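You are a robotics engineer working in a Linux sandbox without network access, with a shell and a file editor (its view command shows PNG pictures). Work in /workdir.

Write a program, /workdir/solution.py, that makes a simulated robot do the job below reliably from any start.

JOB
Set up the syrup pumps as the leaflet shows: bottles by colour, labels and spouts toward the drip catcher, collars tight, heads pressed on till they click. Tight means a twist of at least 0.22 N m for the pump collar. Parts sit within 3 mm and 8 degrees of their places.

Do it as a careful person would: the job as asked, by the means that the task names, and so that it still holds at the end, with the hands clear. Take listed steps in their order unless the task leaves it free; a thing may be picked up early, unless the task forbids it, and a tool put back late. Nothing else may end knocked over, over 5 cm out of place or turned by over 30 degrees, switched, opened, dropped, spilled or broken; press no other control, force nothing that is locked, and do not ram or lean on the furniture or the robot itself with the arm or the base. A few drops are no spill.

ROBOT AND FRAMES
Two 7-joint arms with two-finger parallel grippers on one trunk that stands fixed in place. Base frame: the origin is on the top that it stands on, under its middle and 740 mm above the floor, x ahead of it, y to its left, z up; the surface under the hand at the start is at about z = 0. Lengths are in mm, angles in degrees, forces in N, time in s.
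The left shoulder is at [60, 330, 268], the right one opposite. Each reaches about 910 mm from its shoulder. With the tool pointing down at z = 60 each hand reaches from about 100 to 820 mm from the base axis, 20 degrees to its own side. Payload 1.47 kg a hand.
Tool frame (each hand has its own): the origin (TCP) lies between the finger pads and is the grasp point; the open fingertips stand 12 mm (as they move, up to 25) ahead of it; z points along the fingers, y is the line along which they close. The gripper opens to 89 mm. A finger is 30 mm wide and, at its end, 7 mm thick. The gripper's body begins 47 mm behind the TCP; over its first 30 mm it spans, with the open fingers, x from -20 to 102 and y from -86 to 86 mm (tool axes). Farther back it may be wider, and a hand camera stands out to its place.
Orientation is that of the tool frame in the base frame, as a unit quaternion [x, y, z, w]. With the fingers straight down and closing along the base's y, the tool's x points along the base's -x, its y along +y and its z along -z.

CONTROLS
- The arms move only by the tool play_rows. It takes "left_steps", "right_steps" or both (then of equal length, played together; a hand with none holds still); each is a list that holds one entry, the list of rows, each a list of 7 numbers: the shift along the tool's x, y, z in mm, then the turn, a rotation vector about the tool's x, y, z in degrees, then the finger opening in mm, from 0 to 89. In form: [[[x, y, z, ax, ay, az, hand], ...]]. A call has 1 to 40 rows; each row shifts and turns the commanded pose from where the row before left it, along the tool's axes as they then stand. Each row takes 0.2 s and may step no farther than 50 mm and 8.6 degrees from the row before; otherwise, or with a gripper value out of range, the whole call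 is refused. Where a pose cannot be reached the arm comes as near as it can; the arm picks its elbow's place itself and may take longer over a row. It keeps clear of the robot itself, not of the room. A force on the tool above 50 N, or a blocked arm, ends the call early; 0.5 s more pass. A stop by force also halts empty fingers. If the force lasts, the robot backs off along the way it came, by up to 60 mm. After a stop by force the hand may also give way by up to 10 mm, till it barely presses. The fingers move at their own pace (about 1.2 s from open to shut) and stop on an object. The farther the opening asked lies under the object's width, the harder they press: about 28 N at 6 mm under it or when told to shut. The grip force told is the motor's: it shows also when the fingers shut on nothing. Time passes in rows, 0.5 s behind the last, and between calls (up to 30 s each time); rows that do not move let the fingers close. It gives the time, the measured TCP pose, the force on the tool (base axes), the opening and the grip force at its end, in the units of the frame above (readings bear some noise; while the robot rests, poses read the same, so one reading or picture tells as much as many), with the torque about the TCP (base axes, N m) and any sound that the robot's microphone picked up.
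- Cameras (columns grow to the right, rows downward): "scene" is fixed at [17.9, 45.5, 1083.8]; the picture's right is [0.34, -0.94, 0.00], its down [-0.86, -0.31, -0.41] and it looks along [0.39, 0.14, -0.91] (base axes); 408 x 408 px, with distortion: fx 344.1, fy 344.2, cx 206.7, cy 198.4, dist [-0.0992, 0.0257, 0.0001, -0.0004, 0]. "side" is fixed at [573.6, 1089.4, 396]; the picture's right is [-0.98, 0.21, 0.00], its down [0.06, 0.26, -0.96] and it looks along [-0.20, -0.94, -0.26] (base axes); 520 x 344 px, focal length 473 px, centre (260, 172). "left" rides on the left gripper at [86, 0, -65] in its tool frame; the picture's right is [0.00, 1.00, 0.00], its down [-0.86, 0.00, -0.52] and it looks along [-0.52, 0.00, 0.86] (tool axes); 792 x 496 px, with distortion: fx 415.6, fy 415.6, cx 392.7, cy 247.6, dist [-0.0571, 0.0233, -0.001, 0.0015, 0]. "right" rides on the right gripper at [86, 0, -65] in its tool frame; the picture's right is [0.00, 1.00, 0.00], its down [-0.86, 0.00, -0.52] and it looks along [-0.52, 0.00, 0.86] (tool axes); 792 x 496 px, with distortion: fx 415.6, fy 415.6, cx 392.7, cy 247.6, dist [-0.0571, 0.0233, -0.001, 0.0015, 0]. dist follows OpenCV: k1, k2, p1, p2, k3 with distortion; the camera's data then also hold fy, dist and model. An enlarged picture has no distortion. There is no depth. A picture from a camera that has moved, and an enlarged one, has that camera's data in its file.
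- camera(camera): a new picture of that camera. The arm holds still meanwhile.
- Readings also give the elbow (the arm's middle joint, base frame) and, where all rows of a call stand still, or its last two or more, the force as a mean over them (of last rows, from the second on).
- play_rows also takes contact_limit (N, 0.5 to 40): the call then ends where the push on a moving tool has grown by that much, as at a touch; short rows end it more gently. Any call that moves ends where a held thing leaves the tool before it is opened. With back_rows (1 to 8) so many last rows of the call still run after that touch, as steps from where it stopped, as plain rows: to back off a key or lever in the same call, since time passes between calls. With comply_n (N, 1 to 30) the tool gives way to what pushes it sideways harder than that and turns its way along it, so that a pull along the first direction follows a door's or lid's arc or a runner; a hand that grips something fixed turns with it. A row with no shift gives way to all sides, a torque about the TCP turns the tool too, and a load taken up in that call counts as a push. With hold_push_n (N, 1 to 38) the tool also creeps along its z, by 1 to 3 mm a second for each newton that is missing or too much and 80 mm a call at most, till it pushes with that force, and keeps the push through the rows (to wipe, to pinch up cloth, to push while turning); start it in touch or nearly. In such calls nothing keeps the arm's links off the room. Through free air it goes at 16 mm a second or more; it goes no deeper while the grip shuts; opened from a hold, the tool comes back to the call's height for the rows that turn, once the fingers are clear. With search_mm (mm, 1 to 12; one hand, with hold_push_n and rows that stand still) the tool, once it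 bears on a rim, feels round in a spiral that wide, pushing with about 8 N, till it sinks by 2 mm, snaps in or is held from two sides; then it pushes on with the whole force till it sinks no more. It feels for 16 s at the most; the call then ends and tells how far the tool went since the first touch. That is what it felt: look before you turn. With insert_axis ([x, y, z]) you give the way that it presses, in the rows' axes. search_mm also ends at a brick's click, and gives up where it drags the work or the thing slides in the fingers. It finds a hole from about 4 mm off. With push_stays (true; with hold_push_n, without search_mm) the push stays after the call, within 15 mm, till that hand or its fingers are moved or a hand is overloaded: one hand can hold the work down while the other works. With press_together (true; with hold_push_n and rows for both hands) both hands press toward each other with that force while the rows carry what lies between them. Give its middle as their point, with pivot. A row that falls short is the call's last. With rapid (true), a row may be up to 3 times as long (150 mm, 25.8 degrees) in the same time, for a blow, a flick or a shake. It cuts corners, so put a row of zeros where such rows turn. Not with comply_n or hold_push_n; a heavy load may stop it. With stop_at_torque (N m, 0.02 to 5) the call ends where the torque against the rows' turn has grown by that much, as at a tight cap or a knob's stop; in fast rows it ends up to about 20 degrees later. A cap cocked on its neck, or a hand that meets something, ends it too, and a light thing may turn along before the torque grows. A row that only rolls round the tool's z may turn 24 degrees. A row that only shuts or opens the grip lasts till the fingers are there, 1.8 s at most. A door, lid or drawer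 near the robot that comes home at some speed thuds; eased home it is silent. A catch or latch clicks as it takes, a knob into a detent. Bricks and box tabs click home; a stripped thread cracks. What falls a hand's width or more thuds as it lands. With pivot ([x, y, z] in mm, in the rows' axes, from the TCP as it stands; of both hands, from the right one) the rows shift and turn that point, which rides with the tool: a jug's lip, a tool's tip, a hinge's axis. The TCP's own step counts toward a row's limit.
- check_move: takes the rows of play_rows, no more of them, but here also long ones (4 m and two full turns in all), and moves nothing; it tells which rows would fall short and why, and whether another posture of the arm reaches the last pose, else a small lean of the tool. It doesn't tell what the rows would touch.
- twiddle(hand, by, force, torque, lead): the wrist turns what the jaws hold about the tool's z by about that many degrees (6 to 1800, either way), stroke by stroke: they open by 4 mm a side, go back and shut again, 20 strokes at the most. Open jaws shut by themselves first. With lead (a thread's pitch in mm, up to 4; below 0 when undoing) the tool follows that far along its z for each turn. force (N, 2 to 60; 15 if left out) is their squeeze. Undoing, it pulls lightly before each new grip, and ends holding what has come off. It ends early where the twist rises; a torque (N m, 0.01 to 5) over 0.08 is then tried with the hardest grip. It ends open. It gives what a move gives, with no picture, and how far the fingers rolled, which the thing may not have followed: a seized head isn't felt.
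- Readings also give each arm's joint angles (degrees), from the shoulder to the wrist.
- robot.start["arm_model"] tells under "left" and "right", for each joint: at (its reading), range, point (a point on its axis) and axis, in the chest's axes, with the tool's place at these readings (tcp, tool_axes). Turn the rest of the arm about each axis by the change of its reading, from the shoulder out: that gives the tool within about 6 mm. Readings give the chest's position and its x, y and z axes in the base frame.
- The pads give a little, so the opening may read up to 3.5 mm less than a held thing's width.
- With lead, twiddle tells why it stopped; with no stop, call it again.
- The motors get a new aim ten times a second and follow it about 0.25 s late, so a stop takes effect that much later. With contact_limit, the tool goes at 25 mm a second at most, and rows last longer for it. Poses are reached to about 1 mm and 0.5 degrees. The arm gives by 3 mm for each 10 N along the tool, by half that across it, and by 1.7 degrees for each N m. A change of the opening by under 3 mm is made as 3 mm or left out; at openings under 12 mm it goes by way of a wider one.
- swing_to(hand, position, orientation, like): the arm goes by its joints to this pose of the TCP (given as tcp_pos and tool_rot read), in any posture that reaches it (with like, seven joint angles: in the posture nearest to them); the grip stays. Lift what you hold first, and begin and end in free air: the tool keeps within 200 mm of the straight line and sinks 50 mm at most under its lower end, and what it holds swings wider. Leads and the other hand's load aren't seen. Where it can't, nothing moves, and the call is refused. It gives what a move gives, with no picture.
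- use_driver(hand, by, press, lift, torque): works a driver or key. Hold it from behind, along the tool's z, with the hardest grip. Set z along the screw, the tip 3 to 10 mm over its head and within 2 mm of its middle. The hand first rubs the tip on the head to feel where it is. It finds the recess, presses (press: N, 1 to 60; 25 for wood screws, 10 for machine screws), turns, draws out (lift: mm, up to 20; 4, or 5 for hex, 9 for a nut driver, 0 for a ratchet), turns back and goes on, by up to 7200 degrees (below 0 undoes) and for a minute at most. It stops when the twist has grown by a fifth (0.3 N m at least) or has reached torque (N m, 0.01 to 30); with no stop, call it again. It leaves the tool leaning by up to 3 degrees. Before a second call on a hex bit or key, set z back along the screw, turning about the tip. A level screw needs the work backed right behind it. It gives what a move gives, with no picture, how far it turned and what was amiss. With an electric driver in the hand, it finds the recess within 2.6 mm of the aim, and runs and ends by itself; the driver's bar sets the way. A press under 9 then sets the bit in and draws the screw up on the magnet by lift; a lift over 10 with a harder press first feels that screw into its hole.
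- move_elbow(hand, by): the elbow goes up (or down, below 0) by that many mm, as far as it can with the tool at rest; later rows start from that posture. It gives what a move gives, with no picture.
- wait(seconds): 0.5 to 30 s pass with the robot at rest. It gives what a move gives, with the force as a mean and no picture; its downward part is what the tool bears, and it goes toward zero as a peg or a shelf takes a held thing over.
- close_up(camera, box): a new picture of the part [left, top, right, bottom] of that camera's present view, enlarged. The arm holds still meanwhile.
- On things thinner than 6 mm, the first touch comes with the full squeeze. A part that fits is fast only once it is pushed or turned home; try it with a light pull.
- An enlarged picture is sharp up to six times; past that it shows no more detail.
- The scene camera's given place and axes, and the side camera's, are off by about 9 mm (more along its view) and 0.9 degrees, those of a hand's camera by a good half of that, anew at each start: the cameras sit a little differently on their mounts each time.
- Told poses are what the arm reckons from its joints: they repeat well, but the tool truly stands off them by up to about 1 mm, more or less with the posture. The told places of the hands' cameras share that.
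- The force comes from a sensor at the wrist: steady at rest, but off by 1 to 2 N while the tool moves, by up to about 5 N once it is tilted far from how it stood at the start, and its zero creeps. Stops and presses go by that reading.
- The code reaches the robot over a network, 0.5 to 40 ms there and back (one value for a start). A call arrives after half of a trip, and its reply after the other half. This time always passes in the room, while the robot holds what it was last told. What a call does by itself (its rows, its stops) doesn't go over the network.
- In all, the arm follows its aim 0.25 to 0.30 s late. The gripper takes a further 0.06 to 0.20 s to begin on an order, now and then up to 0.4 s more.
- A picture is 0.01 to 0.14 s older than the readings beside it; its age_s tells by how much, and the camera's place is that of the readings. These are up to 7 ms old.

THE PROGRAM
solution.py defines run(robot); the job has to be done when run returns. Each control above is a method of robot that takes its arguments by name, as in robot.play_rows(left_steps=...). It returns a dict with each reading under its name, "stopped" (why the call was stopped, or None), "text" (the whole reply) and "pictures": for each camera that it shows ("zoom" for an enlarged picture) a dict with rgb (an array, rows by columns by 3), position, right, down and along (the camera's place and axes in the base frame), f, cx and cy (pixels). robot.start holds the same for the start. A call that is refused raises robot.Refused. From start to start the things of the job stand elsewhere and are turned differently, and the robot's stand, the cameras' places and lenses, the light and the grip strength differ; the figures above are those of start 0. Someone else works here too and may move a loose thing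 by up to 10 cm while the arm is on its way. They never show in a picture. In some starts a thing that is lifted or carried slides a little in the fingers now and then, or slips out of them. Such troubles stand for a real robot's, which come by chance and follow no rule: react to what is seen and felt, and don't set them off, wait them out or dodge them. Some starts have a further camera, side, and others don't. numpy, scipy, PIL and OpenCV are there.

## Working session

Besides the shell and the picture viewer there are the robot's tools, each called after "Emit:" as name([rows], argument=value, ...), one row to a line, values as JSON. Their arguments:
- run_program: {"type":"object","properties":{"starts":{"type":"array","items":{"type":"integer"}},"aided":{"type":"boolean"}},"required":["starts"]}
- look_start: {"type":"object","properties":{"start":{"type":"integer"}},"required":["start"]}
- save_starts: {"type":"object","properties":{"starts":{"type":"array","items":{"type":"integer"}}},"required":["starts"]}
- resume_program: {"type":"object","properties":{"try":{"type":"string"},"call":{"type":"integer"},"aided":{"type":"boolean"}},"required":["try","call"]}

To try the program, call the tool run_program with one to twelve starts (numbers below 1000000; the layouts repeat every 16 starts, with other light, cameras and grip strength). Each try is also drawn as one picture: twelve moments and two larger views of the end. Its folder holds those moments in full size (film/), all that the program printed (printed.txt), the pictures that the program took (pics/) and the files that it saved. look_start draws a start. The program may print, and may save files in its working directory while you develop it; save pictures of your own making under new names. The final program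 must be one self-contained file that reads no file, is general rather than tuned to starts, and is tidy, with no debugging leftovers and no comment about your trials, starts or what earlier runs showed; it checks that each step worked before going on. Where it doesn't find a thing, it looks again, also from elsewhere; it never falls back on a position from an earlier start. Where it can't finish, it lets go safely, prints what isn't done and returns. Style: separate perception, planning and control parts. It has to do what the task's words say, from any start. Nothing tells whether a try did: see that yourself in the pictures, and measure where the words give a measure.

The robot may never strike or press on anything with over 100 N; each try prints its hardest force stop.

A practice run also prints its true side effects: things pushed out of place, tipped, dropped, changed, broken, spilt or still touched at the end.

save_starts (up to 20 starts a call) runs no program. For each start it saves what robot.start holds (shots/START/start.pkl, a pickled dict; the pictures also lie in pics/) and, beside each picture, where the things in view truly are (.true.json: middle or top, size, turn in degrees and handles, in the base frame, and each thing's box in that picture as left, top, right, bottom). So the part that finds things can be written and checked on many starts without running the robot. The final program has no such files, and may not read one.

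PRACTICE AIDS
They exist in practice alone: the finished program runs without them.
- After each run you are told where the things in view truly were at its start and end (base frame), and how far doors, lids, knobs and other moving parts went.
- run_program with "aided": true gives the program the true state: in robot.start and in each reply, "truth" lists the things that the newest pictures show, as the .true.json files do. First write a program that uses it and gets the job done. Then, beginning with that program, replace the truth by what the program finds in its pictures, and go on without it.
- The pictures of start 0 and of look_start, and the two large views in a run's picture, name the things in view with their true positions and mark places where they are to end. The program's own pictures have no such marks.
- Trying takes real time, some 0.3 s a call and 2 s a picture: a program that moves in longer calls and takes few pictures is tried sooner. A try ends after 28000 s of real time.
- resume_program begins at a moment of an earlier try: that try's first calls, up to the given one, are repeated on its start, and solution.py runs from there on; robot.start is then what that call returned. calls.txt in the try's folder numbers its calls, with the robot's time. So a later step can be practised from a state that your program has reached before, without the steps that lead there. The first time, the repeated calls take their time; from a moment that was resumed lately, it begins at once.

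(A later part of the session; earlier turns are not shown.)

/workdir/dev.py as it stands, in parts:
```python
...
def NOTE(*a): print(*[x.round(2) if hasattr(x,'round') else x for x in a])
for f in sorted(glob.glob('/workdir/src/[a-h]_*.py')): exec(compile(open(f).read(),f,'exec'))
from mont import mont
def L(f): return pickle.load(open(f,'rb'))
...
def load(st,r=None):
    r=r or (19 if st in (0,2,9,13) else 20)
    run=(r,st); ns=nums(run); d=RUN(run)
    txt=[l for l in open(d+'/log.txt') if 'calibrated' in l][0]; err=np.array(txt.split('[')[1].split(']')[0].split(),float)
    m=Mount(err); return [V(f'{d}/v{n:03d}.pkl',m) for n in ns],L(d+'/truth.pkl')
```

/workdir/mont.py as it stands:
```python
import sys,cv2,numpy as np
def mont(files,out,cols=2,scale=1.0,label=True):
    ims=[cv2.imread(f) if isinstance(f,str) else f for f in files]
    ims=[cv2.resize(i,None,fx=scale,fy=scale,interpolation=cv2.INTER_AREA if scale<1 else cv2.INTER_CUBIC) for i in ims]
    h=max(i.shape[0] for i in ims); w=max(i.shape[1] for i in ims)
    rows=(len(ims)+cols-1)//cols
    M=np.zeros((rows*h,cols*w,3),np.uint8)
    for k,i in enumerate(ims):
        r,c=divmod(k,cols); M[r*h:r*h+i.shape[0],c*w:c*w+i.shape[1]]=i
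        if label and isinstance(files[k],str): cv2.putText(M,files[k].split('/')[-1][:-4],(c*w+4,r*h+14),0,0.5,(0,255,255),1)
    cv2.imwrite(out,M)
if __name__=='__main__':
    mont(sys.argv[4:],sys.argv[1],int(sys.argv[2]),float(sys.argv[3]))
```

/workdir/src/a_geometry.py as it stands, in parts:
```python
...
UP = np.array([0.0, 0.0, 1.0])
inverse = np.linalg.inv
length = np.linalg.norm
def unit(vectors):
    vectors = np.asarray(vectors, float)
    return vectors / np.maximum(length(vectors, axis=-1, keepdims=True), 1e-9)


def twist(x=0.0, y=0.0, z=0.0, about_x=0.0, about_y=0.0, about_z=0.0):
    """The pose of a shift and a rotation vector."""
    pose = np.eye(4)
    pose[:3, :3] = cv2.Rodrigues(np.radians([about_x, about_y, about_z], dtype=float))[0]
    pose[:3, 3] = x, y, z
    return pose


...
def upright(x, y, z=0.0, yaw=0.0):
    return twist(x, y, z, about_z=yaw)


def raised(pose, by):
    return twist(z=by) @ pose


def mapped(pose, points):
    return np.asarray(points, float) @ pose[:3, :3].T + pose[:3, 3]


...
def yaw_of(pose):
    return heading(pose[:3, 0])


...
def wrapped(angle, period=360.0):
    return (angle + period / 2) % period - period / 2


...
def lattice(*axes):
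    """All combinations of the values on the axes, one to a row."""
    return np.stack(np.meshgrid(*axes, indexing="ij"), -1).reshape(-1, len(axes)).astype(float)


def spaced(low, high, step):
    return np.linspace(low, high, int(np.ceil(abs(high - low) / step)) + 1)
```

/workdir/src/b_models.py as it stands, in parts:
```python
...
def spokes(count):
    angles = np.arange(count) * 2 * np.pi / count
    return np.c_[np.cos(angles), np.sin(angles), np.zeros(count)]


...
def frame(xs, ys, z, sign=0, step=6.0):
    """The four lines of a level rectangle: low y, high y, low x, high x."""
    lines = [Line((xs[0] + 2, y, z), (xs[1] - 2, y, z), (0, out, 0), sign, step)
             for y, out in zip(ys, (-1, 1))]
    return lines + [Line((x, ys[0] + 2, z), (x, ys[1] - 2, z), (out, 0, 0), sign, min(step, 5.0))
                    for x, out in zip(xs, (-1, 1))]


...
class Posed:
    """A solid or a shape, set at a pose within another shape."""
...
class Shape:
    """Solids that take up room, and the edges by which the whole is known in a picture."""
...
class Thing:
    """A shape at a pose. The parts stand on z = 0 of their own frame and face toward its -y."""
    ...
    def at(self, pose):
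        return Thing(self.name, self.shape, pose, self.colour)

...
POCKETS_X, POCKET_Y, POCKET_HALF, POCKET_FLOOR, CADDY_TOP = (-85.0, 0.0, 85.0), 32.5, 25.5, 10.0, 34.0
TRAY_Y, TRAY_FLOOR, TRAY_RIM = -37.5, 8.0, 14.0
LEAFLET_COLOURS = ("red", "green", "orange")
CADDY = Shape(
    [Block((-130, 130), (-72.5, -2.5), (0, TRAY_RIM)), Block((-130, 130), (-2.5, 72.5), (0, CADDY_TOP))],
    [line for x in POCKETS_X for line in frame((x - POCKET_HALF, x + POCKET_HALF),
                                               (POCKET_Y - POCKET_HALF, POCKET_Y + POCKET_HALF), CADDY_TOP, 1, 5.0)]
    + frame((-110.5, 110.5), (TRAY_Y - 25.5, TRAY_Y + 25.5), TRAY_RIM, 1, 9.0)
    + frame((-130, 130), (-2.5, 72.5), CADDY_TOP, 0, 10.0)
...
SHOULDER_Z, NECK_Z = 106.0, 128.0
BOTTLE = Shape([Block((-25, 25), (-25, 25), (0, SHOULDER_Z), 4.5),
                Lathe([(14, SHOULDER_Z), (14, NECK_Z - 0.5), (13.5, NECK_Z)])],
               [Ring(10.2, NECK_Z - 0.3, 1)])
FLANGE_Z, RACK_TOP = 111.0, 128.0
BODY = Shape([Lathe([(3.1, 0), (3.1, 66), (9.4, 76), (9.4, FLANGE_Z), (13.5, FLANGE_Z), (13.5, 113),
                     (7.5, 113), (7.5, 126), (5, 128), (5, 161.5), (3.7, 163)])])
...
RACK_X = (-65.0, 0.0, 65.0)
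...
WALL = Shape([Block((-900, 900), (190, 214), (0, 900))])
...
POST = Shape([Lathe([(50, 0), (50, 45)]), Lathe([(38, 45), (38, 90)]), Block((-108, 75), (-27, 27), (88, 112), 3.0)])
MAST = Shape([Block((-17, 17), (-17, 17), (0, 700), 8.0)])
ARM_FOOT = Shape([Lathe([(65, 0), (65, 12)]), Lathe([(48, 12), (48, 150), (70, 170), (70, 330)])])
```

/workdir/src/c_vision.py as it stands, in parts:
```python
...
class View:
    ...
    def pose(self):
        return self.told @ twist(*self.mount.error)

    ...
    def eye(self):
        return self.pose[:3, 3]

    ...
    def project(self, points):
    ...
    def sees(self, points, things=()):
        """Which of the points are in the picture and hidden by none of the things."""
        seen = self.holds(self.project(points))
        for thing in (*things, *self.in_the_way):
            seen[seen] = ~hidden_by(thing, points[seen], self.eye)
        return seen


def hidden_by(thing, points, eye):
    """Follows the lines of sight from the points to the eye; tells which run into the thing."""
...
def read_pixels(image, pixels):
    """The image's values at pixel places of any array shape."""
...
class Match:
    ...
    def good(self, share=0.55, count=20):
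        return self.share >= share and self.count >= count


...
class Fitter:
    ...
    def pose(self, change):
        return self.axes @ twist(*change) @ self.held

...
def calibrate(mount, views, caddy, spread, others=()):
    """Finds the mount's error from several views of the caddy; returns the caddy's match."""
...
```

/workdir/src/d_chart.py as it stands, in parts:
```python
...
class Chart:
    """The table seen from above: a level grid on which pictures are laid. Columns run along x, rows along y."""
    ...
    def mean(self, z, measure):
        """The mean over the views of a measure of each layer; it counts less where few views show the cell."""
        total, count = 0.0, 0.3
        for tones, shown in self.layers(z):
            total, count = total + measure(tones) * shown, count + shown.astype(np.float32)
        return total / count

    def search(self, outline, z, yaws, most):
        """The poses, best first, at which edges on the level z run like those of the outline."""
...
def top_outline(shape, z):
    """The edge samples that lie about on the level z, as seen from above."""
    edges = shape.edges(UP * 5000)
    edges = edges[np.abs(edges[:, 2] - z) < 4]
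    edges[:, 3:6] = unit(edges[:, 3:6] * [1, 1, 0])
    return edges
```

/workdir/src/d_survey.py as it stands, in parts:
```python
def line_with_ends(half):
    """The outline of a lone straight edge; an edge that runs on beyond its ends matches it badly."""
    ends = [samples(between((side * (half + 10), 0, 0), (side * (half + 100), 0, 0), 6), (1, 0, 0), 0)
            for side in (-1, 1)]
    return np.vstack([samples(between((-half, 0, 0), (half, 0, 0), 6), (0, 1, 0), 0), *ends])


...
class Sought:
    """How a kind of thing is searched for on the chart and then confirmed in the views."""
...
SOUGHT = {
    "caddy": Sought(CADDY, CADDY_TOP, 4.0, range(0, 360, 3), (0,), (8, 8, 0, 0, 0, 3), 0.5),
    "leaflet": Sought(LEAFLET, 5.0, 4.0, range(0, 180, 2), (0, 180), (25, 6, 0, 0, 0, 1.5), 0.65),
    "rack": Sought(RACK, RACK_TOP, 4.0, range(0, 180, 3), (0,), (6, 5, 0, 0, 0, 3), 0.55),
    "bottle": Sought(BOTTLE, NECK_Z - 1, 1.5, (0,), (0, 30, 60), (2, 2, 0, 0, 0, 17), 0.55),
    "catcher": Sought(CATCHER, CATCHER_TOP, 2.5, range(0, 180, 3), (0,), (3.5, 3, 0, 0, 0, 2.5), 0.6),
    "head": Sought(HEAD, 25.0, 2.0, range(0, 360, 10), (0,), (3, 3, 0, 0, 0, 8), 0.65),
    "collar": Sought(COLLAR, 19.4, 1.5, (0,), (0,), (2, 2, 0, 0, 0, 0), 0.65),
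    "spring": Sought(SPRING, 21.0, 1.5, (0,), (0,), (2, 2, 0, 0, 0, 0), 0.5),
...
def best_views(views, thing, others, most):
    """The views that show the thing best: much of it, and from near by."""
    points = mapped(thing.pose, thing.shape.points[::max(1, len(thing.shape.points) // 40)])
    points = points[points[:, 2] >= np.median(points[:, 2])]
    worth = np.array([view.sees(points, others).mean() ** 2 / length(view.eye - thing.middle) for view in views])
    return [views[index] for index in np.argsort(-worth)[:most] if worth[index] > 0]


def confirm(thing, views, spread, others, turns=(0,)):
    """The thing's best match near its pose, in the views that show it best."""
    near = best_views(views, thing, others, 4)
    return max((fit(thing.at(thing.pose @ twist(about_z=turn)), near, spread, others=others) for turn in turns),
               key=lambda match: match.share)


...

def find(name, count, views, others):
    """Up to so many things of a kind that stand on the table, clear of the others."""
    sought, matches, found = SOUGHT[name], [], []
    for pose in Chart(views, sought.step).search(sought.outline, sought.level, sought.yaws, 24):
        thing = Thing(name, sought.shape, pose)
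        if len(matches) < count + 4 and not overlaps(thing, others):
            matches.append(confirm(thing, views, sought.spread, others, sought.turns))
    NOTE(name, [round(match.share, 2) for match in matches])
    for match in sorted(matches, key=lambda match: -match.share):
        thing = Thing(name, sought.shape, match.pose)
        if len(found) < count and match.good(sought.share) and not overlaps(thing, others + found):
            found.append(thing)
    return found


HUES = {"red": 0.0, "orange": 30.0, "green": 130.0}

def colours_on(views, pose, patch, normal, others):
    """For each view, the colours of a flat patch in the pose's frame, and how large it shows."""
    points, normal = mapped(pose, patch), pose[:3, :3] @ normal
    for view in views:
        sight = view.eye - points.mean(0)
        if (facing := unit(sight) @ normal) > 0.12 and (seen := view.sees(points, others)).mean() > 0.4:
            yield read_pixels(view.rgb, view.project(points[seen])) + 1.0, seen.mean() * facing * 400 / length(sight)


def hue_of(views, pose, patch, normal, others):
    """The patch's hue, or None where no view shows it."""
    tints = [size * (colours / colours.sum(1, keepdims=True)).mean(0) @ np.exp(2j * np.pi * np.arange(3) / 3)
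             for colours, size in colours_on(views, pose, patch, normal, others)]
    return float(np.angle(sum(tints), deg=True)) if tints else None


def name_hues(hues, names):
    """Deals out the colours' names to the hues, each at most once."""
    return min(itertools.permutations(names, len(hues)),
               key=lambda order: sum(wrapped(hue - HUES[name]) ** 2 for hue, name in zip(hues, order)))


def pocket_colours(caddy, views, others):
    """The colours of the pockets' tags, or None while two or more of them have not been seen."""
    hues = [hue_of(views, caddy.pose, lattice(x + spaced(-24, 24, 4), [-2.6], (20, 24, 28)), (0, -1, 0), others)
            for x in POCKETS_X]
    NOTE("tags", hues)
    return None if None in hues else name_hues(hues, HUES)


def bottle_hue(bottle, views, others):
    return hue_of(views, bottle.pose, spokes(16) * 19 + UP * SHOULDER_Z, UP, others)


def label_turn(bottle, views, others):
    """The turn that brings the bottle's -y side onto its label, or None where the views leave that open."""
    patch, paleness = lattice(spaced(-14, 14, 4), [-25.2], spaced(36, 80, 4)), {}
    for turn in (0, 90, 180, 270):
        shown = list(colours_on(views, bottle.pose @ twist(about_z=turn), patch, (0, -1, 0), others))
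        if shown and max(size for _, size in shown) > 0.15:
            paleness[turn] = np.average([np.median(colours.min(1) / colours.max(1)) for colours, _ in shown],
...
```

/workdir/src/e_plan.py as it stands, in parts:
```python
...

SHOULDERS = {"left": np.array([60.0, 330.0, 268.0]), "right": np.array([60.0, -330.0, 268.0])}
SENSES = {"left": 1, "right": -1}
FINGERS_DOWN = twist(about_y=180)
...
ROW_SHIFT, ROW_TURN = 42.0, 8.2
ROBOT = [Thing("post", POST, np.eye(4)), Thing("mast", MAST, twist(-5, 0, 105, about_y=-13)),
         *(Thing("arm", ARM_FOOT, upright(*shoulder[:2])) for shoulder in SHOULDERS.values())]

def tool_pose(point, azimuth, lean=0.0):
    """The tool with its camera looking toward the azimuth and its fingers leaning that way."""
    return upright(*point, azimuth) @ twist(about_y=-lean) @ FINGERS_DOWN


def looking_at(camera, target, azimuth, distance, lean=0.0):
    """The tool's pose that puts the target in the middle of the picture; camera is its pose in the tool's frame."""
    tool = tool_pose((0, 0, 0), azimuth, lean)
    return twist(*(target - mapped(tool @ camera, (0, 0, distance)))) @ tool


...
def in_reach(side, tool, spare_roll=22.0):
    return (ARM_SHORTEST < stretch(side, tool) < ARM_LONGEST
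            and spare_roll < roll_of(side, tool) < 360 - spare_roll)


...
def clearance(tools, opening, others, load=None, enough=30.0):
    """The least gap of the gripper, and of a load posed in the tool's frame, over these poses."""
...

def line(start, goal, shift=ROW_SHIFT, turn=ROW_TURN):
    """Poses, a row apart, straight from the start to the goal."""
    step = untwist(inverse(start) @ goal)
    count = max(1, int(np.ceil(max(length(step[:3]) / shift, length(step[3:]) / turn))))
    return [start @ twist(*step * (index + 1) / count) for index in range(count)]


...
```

```bash
cd /workdir && cat > x/d5.py <<'E'
import sys; sys.path.insert(0,'/workdir')
from dev import *
rows=[]
for st in (7,10,11,5,13,1):
    vs,T=load(st); vs=vs[:-6]
    if st in(7,10): vs[0].mount.error=np.array({7:[ 0.6,1.1,13.4,0.6,0.3,-0.2],10:[2.4,0.8,-12.8,-0.6,0.3,-0.1]}[st])
    B=[Thing('b',BOTTLE,upright(*t['centre'][:2],0,t['yaw'])) for t in T if 'bottle' in t['name']]
    row=[]
    for b in B:
        for turn in (0,90,180,270):
            P=b.pose@twist(about_z=turn); g=lattice(spaced(110,0,1),[-25.2],spaced(-28,28,1))[:,::-1]; pts=mapped(P,g); n=P[:3,:3]@[0,-1,0]
            sc=[(unit(v.eye-pts.mean(0))@n)*400/length(v.eye-pts.mean(0))*v.sees(pts[::37],[x for x in B if x is not b]).mean() for v in vs]
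            v=vs[np.argmax(sc)]; im=read_pixels(v.rgb,v.project(pts)).reshape(111,57,3)[...,::-1].copy()
            im=cv2.resize(im,None,fx=2,fy=2); cv2.putText(im,'%.2f'%max(sc),(2,14),0,.5,(255,255,255),1); row.append(im)
    rows+=row
mont(rows,'v/m.png',12,1)
E
python3 x/d5.py
```

```text
(no output)
```

View /workdir/v/m.png

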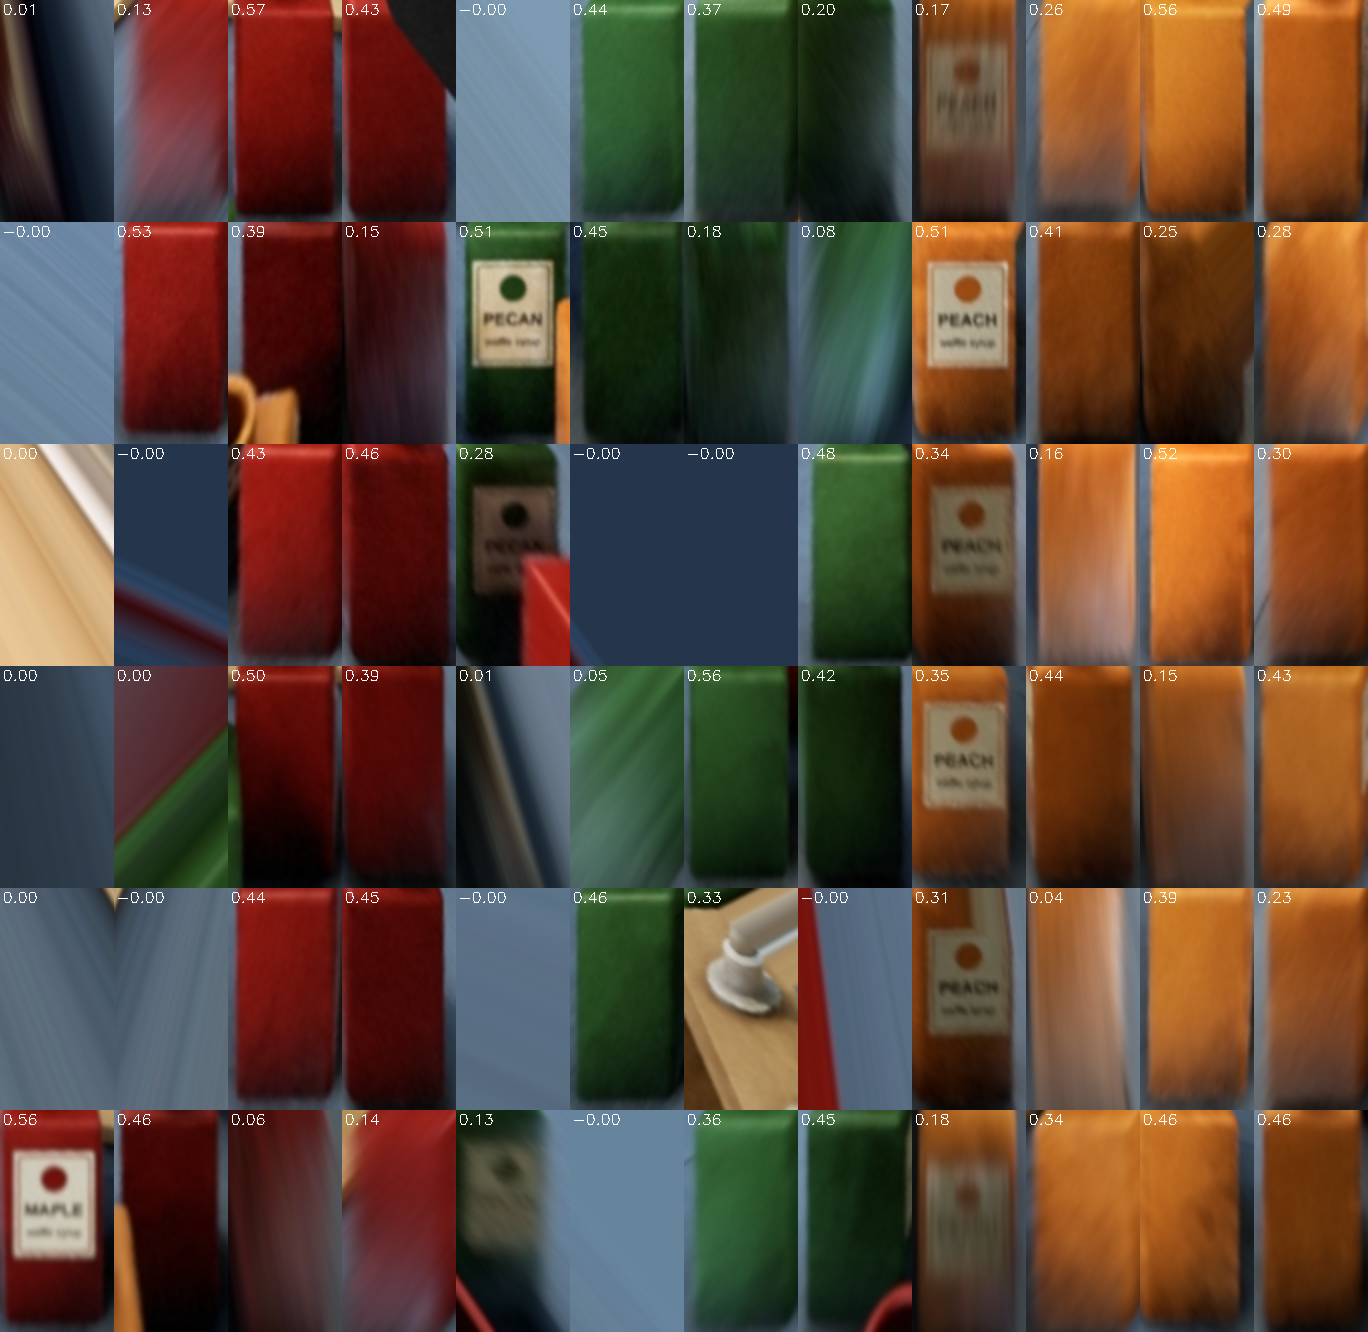

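```bash
cd /workdir && python3 - <<'E'
s=open('src/d_survey.py').read()
a=s.index('def colours_on('); 
s=s[:a]+'''def colours_on(views, pose, patch, normal, others):
    """For each view that shows a flat patch, given in the pose's frame: its colours, and how large it shows."""
    points, normal = mapped(pose, patch), pose[:3, :3] @ normal
    for view in views:
        sight = view.eye - points.mean(0)
        if (facing := unit(sight) @ normal) > 0.15 and view.sees(points, others).mean() > 0.9:
            yield read_pixels(view.rgb, view.project(points)) + 4.0, facing * 400 / length(sight)


def hue_of(views, pose, patch, normal, others):
    """The patch's hue, or None where no view shows it."""
    tints = [size * (colours / colours.sum(1, keepdims=True)).mean(0) @ np.exp(2j * np.pi * np.arange(3) / 3)
             for colours, size in colours_on(views, pose, patch, normal, others)]
    return float(np.angle(sum(tints), deg=True)) if tints else None


def name_hues(hues, names):
    """Deals out the colours' names to the hues, each at most once."""
    return min(itertools.permutations(names, len(hues)),
               key=lambda order: sum(wrapped(hue - HUES[name]) ** 2 for hue, name in zip(hues, order)))


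TAGS = [lattice(x + spaced(-24, 24, 4), [-2.6], (20, 24, 28)) for x in POCKETS_X]
LABEL_PATCHES = np.array([lattice((-14, -12, 12, 14), [-25.2], (72, 76, 80, 84)),     # paper beside the label's dot
                          lattice((-3, -1, 1, 3), [-25.2], (74, 76, 78, 80)),         # the dot
                          lattice((-12, -4, 4, 12), [-25.2], (94, 96, 98, 100))])     # the bottle above the label
FACES = (0, 90, 180, 270)


def pocket_colours(caddy, views, others):
    """The colours of the pockets' tags, or None where the views leave them open."""
    hues = [hue_of(views, caddy.pose, tag, (0, -1, 0), others) for tag in TAGS]
    NOTE("tags", hues)
    return None if None in hues else name_hues(hues, HUES)


def labelled_faces(bottle, views, others):
    """For each face that the views show, by its turn, how much paler the label's place is than its surroundings."""
    faces = {}
    for turn in FACES:
        shown = list(colours_on(views, bottle.pose @ twist(about_z=turn), LABEL_PATCHES.reshape(-1, 3), (0, -1, 0),
                                others))
        if shown and max(size for _, size in shown) > 0.2:
            pale = np.log([np.median(colours.min(1).reshape(3, -1), axis=1) for colours, _ in shown])
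            faces[turn] = np.average(pale[:, 0] - pale[:, 1:].max(1), weights=[size ** 2 for _, size in shown])
    NOTE("label", bottle.colour, {turn: round(float(pale), 2) for turn, pale in faces.items()})
    return faces


def label_turn(faces):
    """The turn that brings a bottle's -y side onto its label, or None where that is still open."""
    if faces and max(faces.values()) > 0.3:
        return max(faces, key=faces.get)
    unseen = [turn for turn in FACES if turn not in faces]
    return unseen[0] if len(unseen) == 1 else None


# =============================================================================
# Perception: what stands where on the table
# =============================================================================

SHOULDERS = {"left": np.array([60.0, 330.0, 268.0]), "right": np.array([60.0, -330.0, 268.0])}
ROBOT = [Thing("post", POST, np.eye(4)), Thing("mast", MAST, twist(-5, 0, 105, about_y=-13)),
         *(Thing("arm", ARM_FOOT, upright(*shoulder[:2])) for shoulder in SHOULDERS.values())]

SEATS_Z = {"bottle": POCKET_FLOOR, "body": POCKET_FLOOR + NECK_Z - FLANGE_Z, "collar": 125.0, "spring": 144.6,
           "head": 170.0}
SLOTS = [("catcher", 1), *itertools.product(SEATS_Z, range(len(POCKETS_X)))]


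def seat(name, pocket):
    """A part's place in the caddy's frame."""
    if name == "catcher":
        return upright(0, TRAY_Y, TRAY_FLOOR)
    return upright(POCKETS_X[pocket], POCKET_Y, SEATS_Z[name])


class Bench:
    """What is known to be on the table. Placed parts are kept by their slot, a name and a pocket."""

    def __init__(self):
        self.caddy, self.loose, self.fixtures, self.placed = None, [], [], {}
        self.colours = LEAFLET_COLOURS

    def things(self, *without):
        """All that takes up room, but for these."""
        known = [self.caddy, *self.placed.values(), *self.loose, *self.fixtures]
        return [thing for thing in known if thing is not None and thing not in without]

    def place_of(self, name, pocket):
        return self.caddy.pose @ seat(name, pocket)

    def stack(self, pocket):
        return [part for (name, where), part in self.placed.items() if where == pocket and name != "catcher"]

    def wanted(self, name):
        return sum(slot[0] == name and slot not in self.placed for slot in SLOTS)

    def missing(self):
        return [name for name in ("catcher", *SEATS_Z)
                if sum(part.name == name for part in self.loose) < self.wanted(name)]

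    def station(self):
        """The caddy with all that is in it, as one thing."""
        back = inverse(self.caddy.pose)
        parts = [Posed(part.shape, back @ part.pose) for part in (self.caddy, *self.placed.values())]
        return Thing("station", Shape(parts), self.caddy.pose)

    def move_station(self, pose):
        change = pose @ inverse(self.caddy.pose)
        for part in (self.caddy, *self.placed.values()):
            part.pose = change @ part.pose

    def find_caddy(self, views):
        """Finds the caddy, and with it how the camera sits. Tells whether it did."""
        for pose in Chart(views, 4.0).search(top_outline(CADDY, CADDY_TOP), CADDY_TOP, range(0, 360, 3), 4):
            caddy = Thing("caddy", CADDY, pose)
            views[0].mount.error = np.zeros(6)
            match = calibrate(views[0].mount, best_views(views, caddy, [], 6), caddy, 18.0)
            NOTE("caddy", match, views[0].mount.error)
            if match.good(0.72):
                self.caddy = caddy.at(upright(*match.pose[:2, 3], 0, yaw_of(match.pose)))
                return True
        return False

    def find_station(self, views):
        """Finds the caddy anew, with whatever is in it. Tells whether it did."""
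        station = self.station()
        best = confirm(station, views, (5, 5, 0, 0, 0, 2), ROBOT)
        if not best.good(0.65):
            guesses = Chart(views, 4.0).search(top_outline(CADDY, CADDY_TOP), CADDY_TOP, range(0, 360, 3), 4)
            guesses += [catcher.pose @ twist(about_z=turn) @ twist(y=-TRAY_Y, z=-TRAY_FLOOR) for turn in (0, 180)
                        for catcher in find("catcher", 1, views, ROBOT, TRAY_FLOOR)]
            best = max([best, *(confirm(station.at(pose), views, (6, 6, 0, 0, 0, 3), ROBOT) for pose in guesses)],
                       key=lambda match: match.share)
        NOTE("station", best)
        if best.good(0.55):
            self.move_station(best.pose)
        return best.good(0.55)

    def take_stock(self, views):
        """Finds the leaflet, the rack and all loose parts."""
        if not any(thing.name == "wall" for thing in self.fixtures):
            self.fixtures = find("leaflet", 1, views, [self.caddy, *ROBOT])
            self.fixtures += [Thing("wall", WALL, leaflet.pose) for leaflet in self.fixtures]
        self.loose, self.fixtures = [], [thing for thing in self.fixtures if thing.name != "rack"]
        for rack in find("rack", 1, views, self.things() + ROBOT):
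            self.fixtures.append(rack)
            for x in RACK_X:
                body = Thing("body", BODY, rack.pose @ twist(x, 0, RACK_TOP - FLANGE_Z))
                if (match := confirm(body, views, (3, 3, 0, 0, 0, 0), self.things())).good(0.55):
                    self.loose.append(body.at(match.pose))
        for name in ("bottle", "catcher", "head", "collar", "spring"):
            if self.wanted(name):
                self.loose += find(name, self.wanted(name), views, self.things() + ROBOT)
        bottles = [part for part in self.loose if part.name == "bottle"]
        hues = [hue_of(views, bottle.pose, spokes(16) * 19 + UP * SHOULDER_Z, UP, []) or 0.0 for bottle in bottles]
        free = set(HUES) - {part.colour for part in self.placed.values()}
        for bottle, colour in zip(bottles, name_hues(hues, free)):
            bottle.colour = colour
        NOTE("stock", self.loose, self.fixtures)
'''
s=s.replace('''def find(name, count, views, others):
    """Up to so many things of a kind that stand on the table, clear of the others."""
    sought, matches, found = SOUGHT[name], [], []
    for pose in Chart(views, sought.step).search(sought.outline, sought.level, sought.yaws, 24):
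        thing = Thing(name, sought.shape, pose)
        if len(matches) < count + 4 and''','''def find(name, count, views, others, foot=0.0):
    """Up to so many things of a kind that stand at the foot's height, clear of the others."""
    sought, matches, found = SOUGHT[name], [], []
    for pose in Chart(views, sought.step).search(sought.outline, foot + sought.level, sought.yaws, 24):
        thing = Thing(name, sought.shape, raised(pose, foot))
        if len(matches) < count + 3 and''')
s=s.replace('''    "caddy": Sought(CADDY, CADDY_TOP, 4.0, range(0, 360, 3), (0,), (8, 8, 0, 0, 0, 3), 0.5),
''','')
s=s.replace("(25, 6, 0, 0, 0, 1.5), 0.65)","(25, 6, 0, 0, 0, 1.5), 0.75)").replace("(6, 5, 0, 0, 0, 3), 0.55)","(6, 5, 0, 0, 0, 3), 0.6)")
s=s.replace("(3, 3, 0, 0, 0, 8), 0.65)","(3, 3, 0, 0, 0, 8), 0.55)").replace("(2, 2, 0, 0, 0, 0), 0.65)","(2, 2, 0, 0, 0, 0), 0.6)")
open('src/d_survey.py','w').write(s)
s=open('src/e_plan.py').read()
s=s.replace('''SHOULDERS = {"left": np.array([60.0, 330.0, 268.0]), "right": np.array([60.0, -330.0, 268.0])}
''','')
a=s.index('ROBOT = ['); b=s.index('def tool_pose'); s=s[:a]+'\n\n'+s[b:]
s=s.replace('''def line(start, goal''','''def vantage(side, camera, points, azimuth, distance, lean, others):
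    """A free pose near the one described from which the camera sees the points, or None."""
    for turn, farther, more in sorted(itertools.product((0, -20, 20, -40, 40), (0, 50, -40, 100), (0, -15, 15, -30)),
                                      key=lambda change: length(np.divide(change, (20, 50, 15)))):
        tool = looking_at(camera, points.mean(0), azimuth + turn, distance + farther, lean + more)
        if in_reach(side, tool) and clearance([tool], 89, others) >= 25:
            hidden = np.any([hidden_by(thing, points, (tool @ camera)[:3, 3]) for thing in others], axis=0)
            if hidden.mean() < 0.1:
                return tool
    return None


def line(start, goal''')
open('src/e_plan.py','w').write(s)
E
cat > x/d4.py <<'E'
import sys; sys.path.insert(0,'/workdir')
import dev
from dev import *
def NOTE(*a):
    if a[0] in('stock','caddy'): return
    if a[0]=='label': print(a[1][0],list(a[2].values()),end=' '); return
    print(a[0],*['%.2f'%x if x is not None else x for x in a[1]],end='|')
dev.NOTE=NOTE
for st in map(int,sys.argv[1:]):
    vs,T=load(st); t0=time.time(); cal=vs[-6:]; vs=vs[:-6]; m=vs[0].mount
    print('\n==',st,end=' '); b=Bench(); assert b.find_caddy(vs)
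    k=calibrate(m,cal,b.caddy,4); b.take_stock(vs); print('\n',b.missing(),end=' ')
    err=[]
    for t in b.loose:
        p=mapped(t.pose,(0,-20,0) if t.name=='head' else (0,0,0))[:2]
        tt=sorted([u for u in T if t.name in u['name']],key=lambda u:length(p-u['centre'][:2])); err.append(length(p-tt[0]['centre'][:2]))
        if t.name=='bottle':
            lt=label_turn(labelled_faces(t,vs,b.things(t))); print(lt if lt is None else round(wrapped(yaw_of(t.pose)+lt-tt[0]['yaw'])),end='; ')
    print('err %.1f'%sorted(err)[-2],pocket_colours(b.caddy,vs+cal,b.things(b.caddy))==LEAFLET_COLOURS,round(time.time()-t0),end='')
    pickle.dump(dict(caddy=b.caddy.pose,loose=[(t.name,t.pose,t.colour) for t in b.loose],fix=[(t.name,t.pose) for t in b.fixtures],T=T),open(f'/workdir/v/bench{st}.pkl','wb'))
E
export OMP_NUM_THREADS=1 OPENBLAS_NUM_THREADS=1; (python3 x/d4.py 0 1 2 3 4 5 6 7 > /tmp/a.txt 2>&1 & python3 x/d4.py 8 9 10 11 12 13 14 15 > /tmp/b.txt 2>&1; wait); cat /tmp/a.txt /tmp/b.txt | sed 's/0\.\([0-9]\)/.\1/g'
```

```text
== 0 leaflet 1.00 .49 .20 .27|rack .71 .38 .34 .21|bottle .80 .67 .70 .00 .00 .19|catcher .97 .25 .13 .12|head .90 .82 .79 .27 .20 .33|collar .95 .97 .92 .31 .31 .00|spring .72 .78 .71 .00 .34 .32|
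 [] o [-.04, -.13, -.04, .72] -1; r [1.41, -.12, -.09] 0; g [.05, -.08, 1.41] 0; tags 7.75 92.00 22.94|err 1.1 True 24
== 1 leaflet .39 .93 .41 .31|rack .75 .19 .37 .28|bottle .78 .69 .64 .00 .15 .16|catcher .82 .19 .19 .22|head .61 .69 .69 .00 .00 .00|collar .80 .76 .69 .27 .25 .27|spring .70 .78 .68 .00 .00 .00|
 [] o [.33, -.16, -.08, -.18] -1; r [1.92, -.17] 2; g [-.16, -.04] None; tags 5.98 104.65 23.44|err 1.2 True 24
== 2 leaflet .99 .78 .26 .32|rack .85 .52 .40 .37|bottle .83 .69 .72 .00 .00 .28|catcher .94 .26 .26 .26|head .90 .88 .90 .36 .41 .00|collar .96 .90 .84 .38 .39 .38|spring .93 .96 .85 .00 .00 .00|
 [] o [.02, -.14, -.05] 0; r [-.04, -.12, 1.96] -2; g [-.36, -.16, .01] 0; tags 6.35 77.55 2.98|err 1.3 True 23
== 3 leaflet .99 .21 .67 .67|rack .84 .31 .34 .31|bottle .87 .68 .70 .21 .18 .17|catcher .86 .26 .25 .29|head .90 .87 .77 .23 .00 .00|collar .94 .95 .93 .34 .35 .00|spring .68 .72 .77 .00 .00 .33|
 [] o [-.13, 1.59] 1; r [1.67, -.01, -.08, .04] 0; g [1.4, .03] 0; tags 5.04 98.95 24.28|err 2.4 True 26
== 4 leaflet .08 .97 .61 .28|rack .86 .35 .36 .35|bottle .80 .83 .72 .18 .15 .15|catcher .98 .22 .24 .21|head .91 .91 .88 .00 .00 .00|collar .99 .98 .97 .23 .25 .34|spring .83 .88 .67 .00 .00 .26|
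 [] r [-.12, -.16] None; o [.08, -.05, .02] 0; g [-.03, 1.85] 0; tags 4.37 9.67 21.42|err 1.9 True 27
== 5 leaflet .10 .97 .64 .58|rack .86 .33 .35 .68|bottle .87 .85 .84 .00 .00 .18|catcher .85 .21 .19 .00|head .88 .95 .86 .00 .00 .00|collar .99 1.00 .96 .30 .28 .00|spring .91 .69 .81 .00 .00 .00|
 [] o [-.02, -.05, 1.23] -1; r [-.21, -.05] None; g [-.07, -.08] None; tags 5.97 10.82 23.70|err 6.9 True 24
== 6 leaflet 1.00 .14 .65 .27|rack .88 .34 .32 .70|bottle .91 .77 .71 .29 .23 .37|catcher .94 .27 .15 .14|head .93 .91 .87 .00 .03 .23|collar .98 1.00 .88 .02 .21 .32|spring .91 .80 .73 .08 .00 .00|
 [] o [-.18, -.06, -.02] 0; r [-.07, .1] None; g [-.12] None; tags 8.28 95.81 24.99|err 1.5 True 26
== 7 leaflet .99 .27 .10 .69|rack .85 .37 .38 .38|bottle .88 .88 .85 .18 .16 .15|catcher .91 .30 .16 .19|head .92 .92 .90 .27 .35 .00|collar .95 .96 .96 .26 .24 .36|spring .95 .85 .75 .00 .00 .00|
 [] r [-.2, .15] None; o [-.1, -.05, -.1] 0; g [.09, -.08, -.02] 0; tags 7.77 84.16 24.61|err 1.6 True 26
== 8 leaflet .14 .98 .33 .49|rack .74 .36 .32 .44|bottle .86 .80 .77 .18 .00 .24|catcher .95 .28 .26 .15|head .97 .95 .88 .00 .44 .00|collar .89 .92 .98 .40 .34 .35|spring .90 .86 .71 .00 .00 .00|
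 [] o [.99, -.1, -.16] 0; r [-.22, 2.53] 1; g [-.05, .07] None; tags 11.24 9.92 25.70|err 1.3 True 25
== 9 leaflet 1.00 .76 .20 .56|rack .80 .26 .54 .38|bottle .82 .81 .76 .36 .35 .00|catcher .95 .17 .17 .18|head .86 .87 .89 .00 .95 .00|collar .97 .96 .95 .30 .24 .36|spring .89 .72 .87 .00 .53 .00|
 [] r [2.31, -.15, .1] 0; o [-.14, 1.01, -.03, -.14] 1; g [-.17, -.11, -.1] -1; tags 4.92 99.31 23.22|err 1.2 True 24
== 10 leaflet 1.00 .53 .67 .41|rack .82 .55 .44 .59|bottle .79 .82 .80 .17 .27 .24|catcher .93 .29 .28 .27|head .87 .85 .87 .28 .00 .00|collar .97 .97 .81 .39 .30 .00|spring .72 .78 .75 .00 .00 .00|
 [] o [-.09, 1.37, -.13] 0; g [-.14, 1.51, -.18] 0; r [-.17, -.12] None; tags 8.01 109.09 23.12|err 1.5 True 27
== 11 leaflet 1.00 .07 .61 .56|rack .84 .26 .61 .72|bottle .74 .74 .73 .25 .22 .00|catcher .95 .24 .24 .25|head .93 .91 .76 .00 .00 .00|collar .97 .97 .92 .31 .26 .26|spring .90 .85 .90 .00 .43 .00|
 [] o [1.0, -.09, -.06] -1; r [-.03, -.11] None; g [-.05, 1.82] 0; tags 11.63 75.43 23.17|err 1.7 True 24
== 12 leaflet .40 .59 .52 .63|rack .83 .28 .33 .36|bottle .77 .71 .58 .38 .13 .21|catcher .90 .21 .24 .24|head .88 .87 .75 .56 .35 .47|collar .87 .92 .82 .28 .24 .28|spring .78 .77 .78 .42 .62 .42|
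 [] r [-.04, 1.42, -.02] 0; g [1.42, -.02] 0; o [-.05, -.19, 1.65] -2; tags 7.82 10.06 23.41|err 2.5 True 27
== 13 leaflet .99 .47 .66 .18|rack .89 .42 .37 .38|bottle .86 .79 .84 .00 .25 .20|catcher .95 .11 .18 .06|head .86 .86 .81 .28 .16 .11|collar .98 .98 .97 .28 .38 .35|spring .87 .80 .61 .02 .00 .31|
 [] o [1.44, -.07, -.08] 0; g [-.02, -.11] None; r [-.08, -.07] None; tags 12.57 85.47 22.03|err 2.3 True 24
== 14 leaflet 1.00 .40 .70 .70|rack .86 .72 .34 .40|bottle .84 .82 .77 .18 .00 .24|catcher .96 .20 .20 .24|head .92 .93 .88 .00 .26 .00|collar .98 .92 .93 .26 .32 .00|spring .79 .86 .00 .72 .00 .30|
 [] o [1.34, -.18, -.1, -.04] -1; r [2.34, -.07] 2; g [1.51, -.11] 0; tags 2.14 118.79 2.43|err 1.7 True 24
== 15 leaflet .10 1.00 .26 .67|rack .85 .42 .74 .30|bottle .83 .80 .76 .18 .17 .18|catcher .94 .22 .24 .00|head .88 .92 .86 .28 .00 .39|collar .92 .92 .75 .27 .24 .00|spring .81 .77 .75 .00 .00 .00|
 [] r [.13, 2.35, -.06] 0; o [1.34, -.05, .04, -.16] 0; g [-.02, 1.67] 1; tags 8.52 83.78 21.49|err 2.0 True 26
```

```bash
cd /workdir && cat > x/d6.py <<'E'
import sys; sys.path.insert(0,'/workdir')
from dev import *
ims=[]
for st in (12,5,9,1):
    vs,T=load(st); vs=vs[:-6]; B=L(f'v/bench{st}.pkl')
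    ch=Chart(vs,2.0); im=np.clip(np.dstack([ch.mean(10,lambda t:t[...,k]) for k in (2,1,0)]),0,255).astype(np.uint8)
    for n,p,c in B['loose']:
        u=((p[:2,3]-ch.low)/2).astype(int); cv2.circle(im,tuple(u),14,(0,255,255),1); cv2.putText(im,n[:2],tuple(u+10),0,.4,(0,0,255),1)
        q=mapped(p,(0,-20,0) if n=='head' else (0,0,0))[:2]; e=min(length(q-t['centre'][:2]) for t in T if n in t['name'])
        if e>2.5: print(st,n,p[:2,3],e)
    if st==12: print([(p[:2,3],yaw_of(p)) for p in Chart(vs,4.).search(line_with_ends(210),5,range(0,180,2),10)])
    ims.append(im)
mont(ims,'v/m.png',2,1)
E
python3 x/d6.py
```

```text
12 head [  81.2 -142.3] 205.16504927614338
[(array([848., 660.]), np.float64(136.0)), (array([864., 700.]), np.float64(136.0)), (array([896., 668.]), np.float64(136.0)), (array([ 400., -400.]), np.float64(44.0)), (array([312., 144.]), np.float64(146.0)), (array([468., -24.]), np.float64(44.0)), (array([576.,  84.]), np.float64(46.0)), (array([ 196., -208.]), np.float64(22.0)), (array([384., -96.]), np.float64(38.0)), (array([612., 392.]), np.float64(66.0))]
5 catcher [ 290.  -151.8] 6.900732254932085
5 head [ 117.1 -142.8] 179.8826517411272
9 head [ 194.4 -146. ] 96.79909291441825
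1 head [  60.8 -178.1] 178.11191428898843
```

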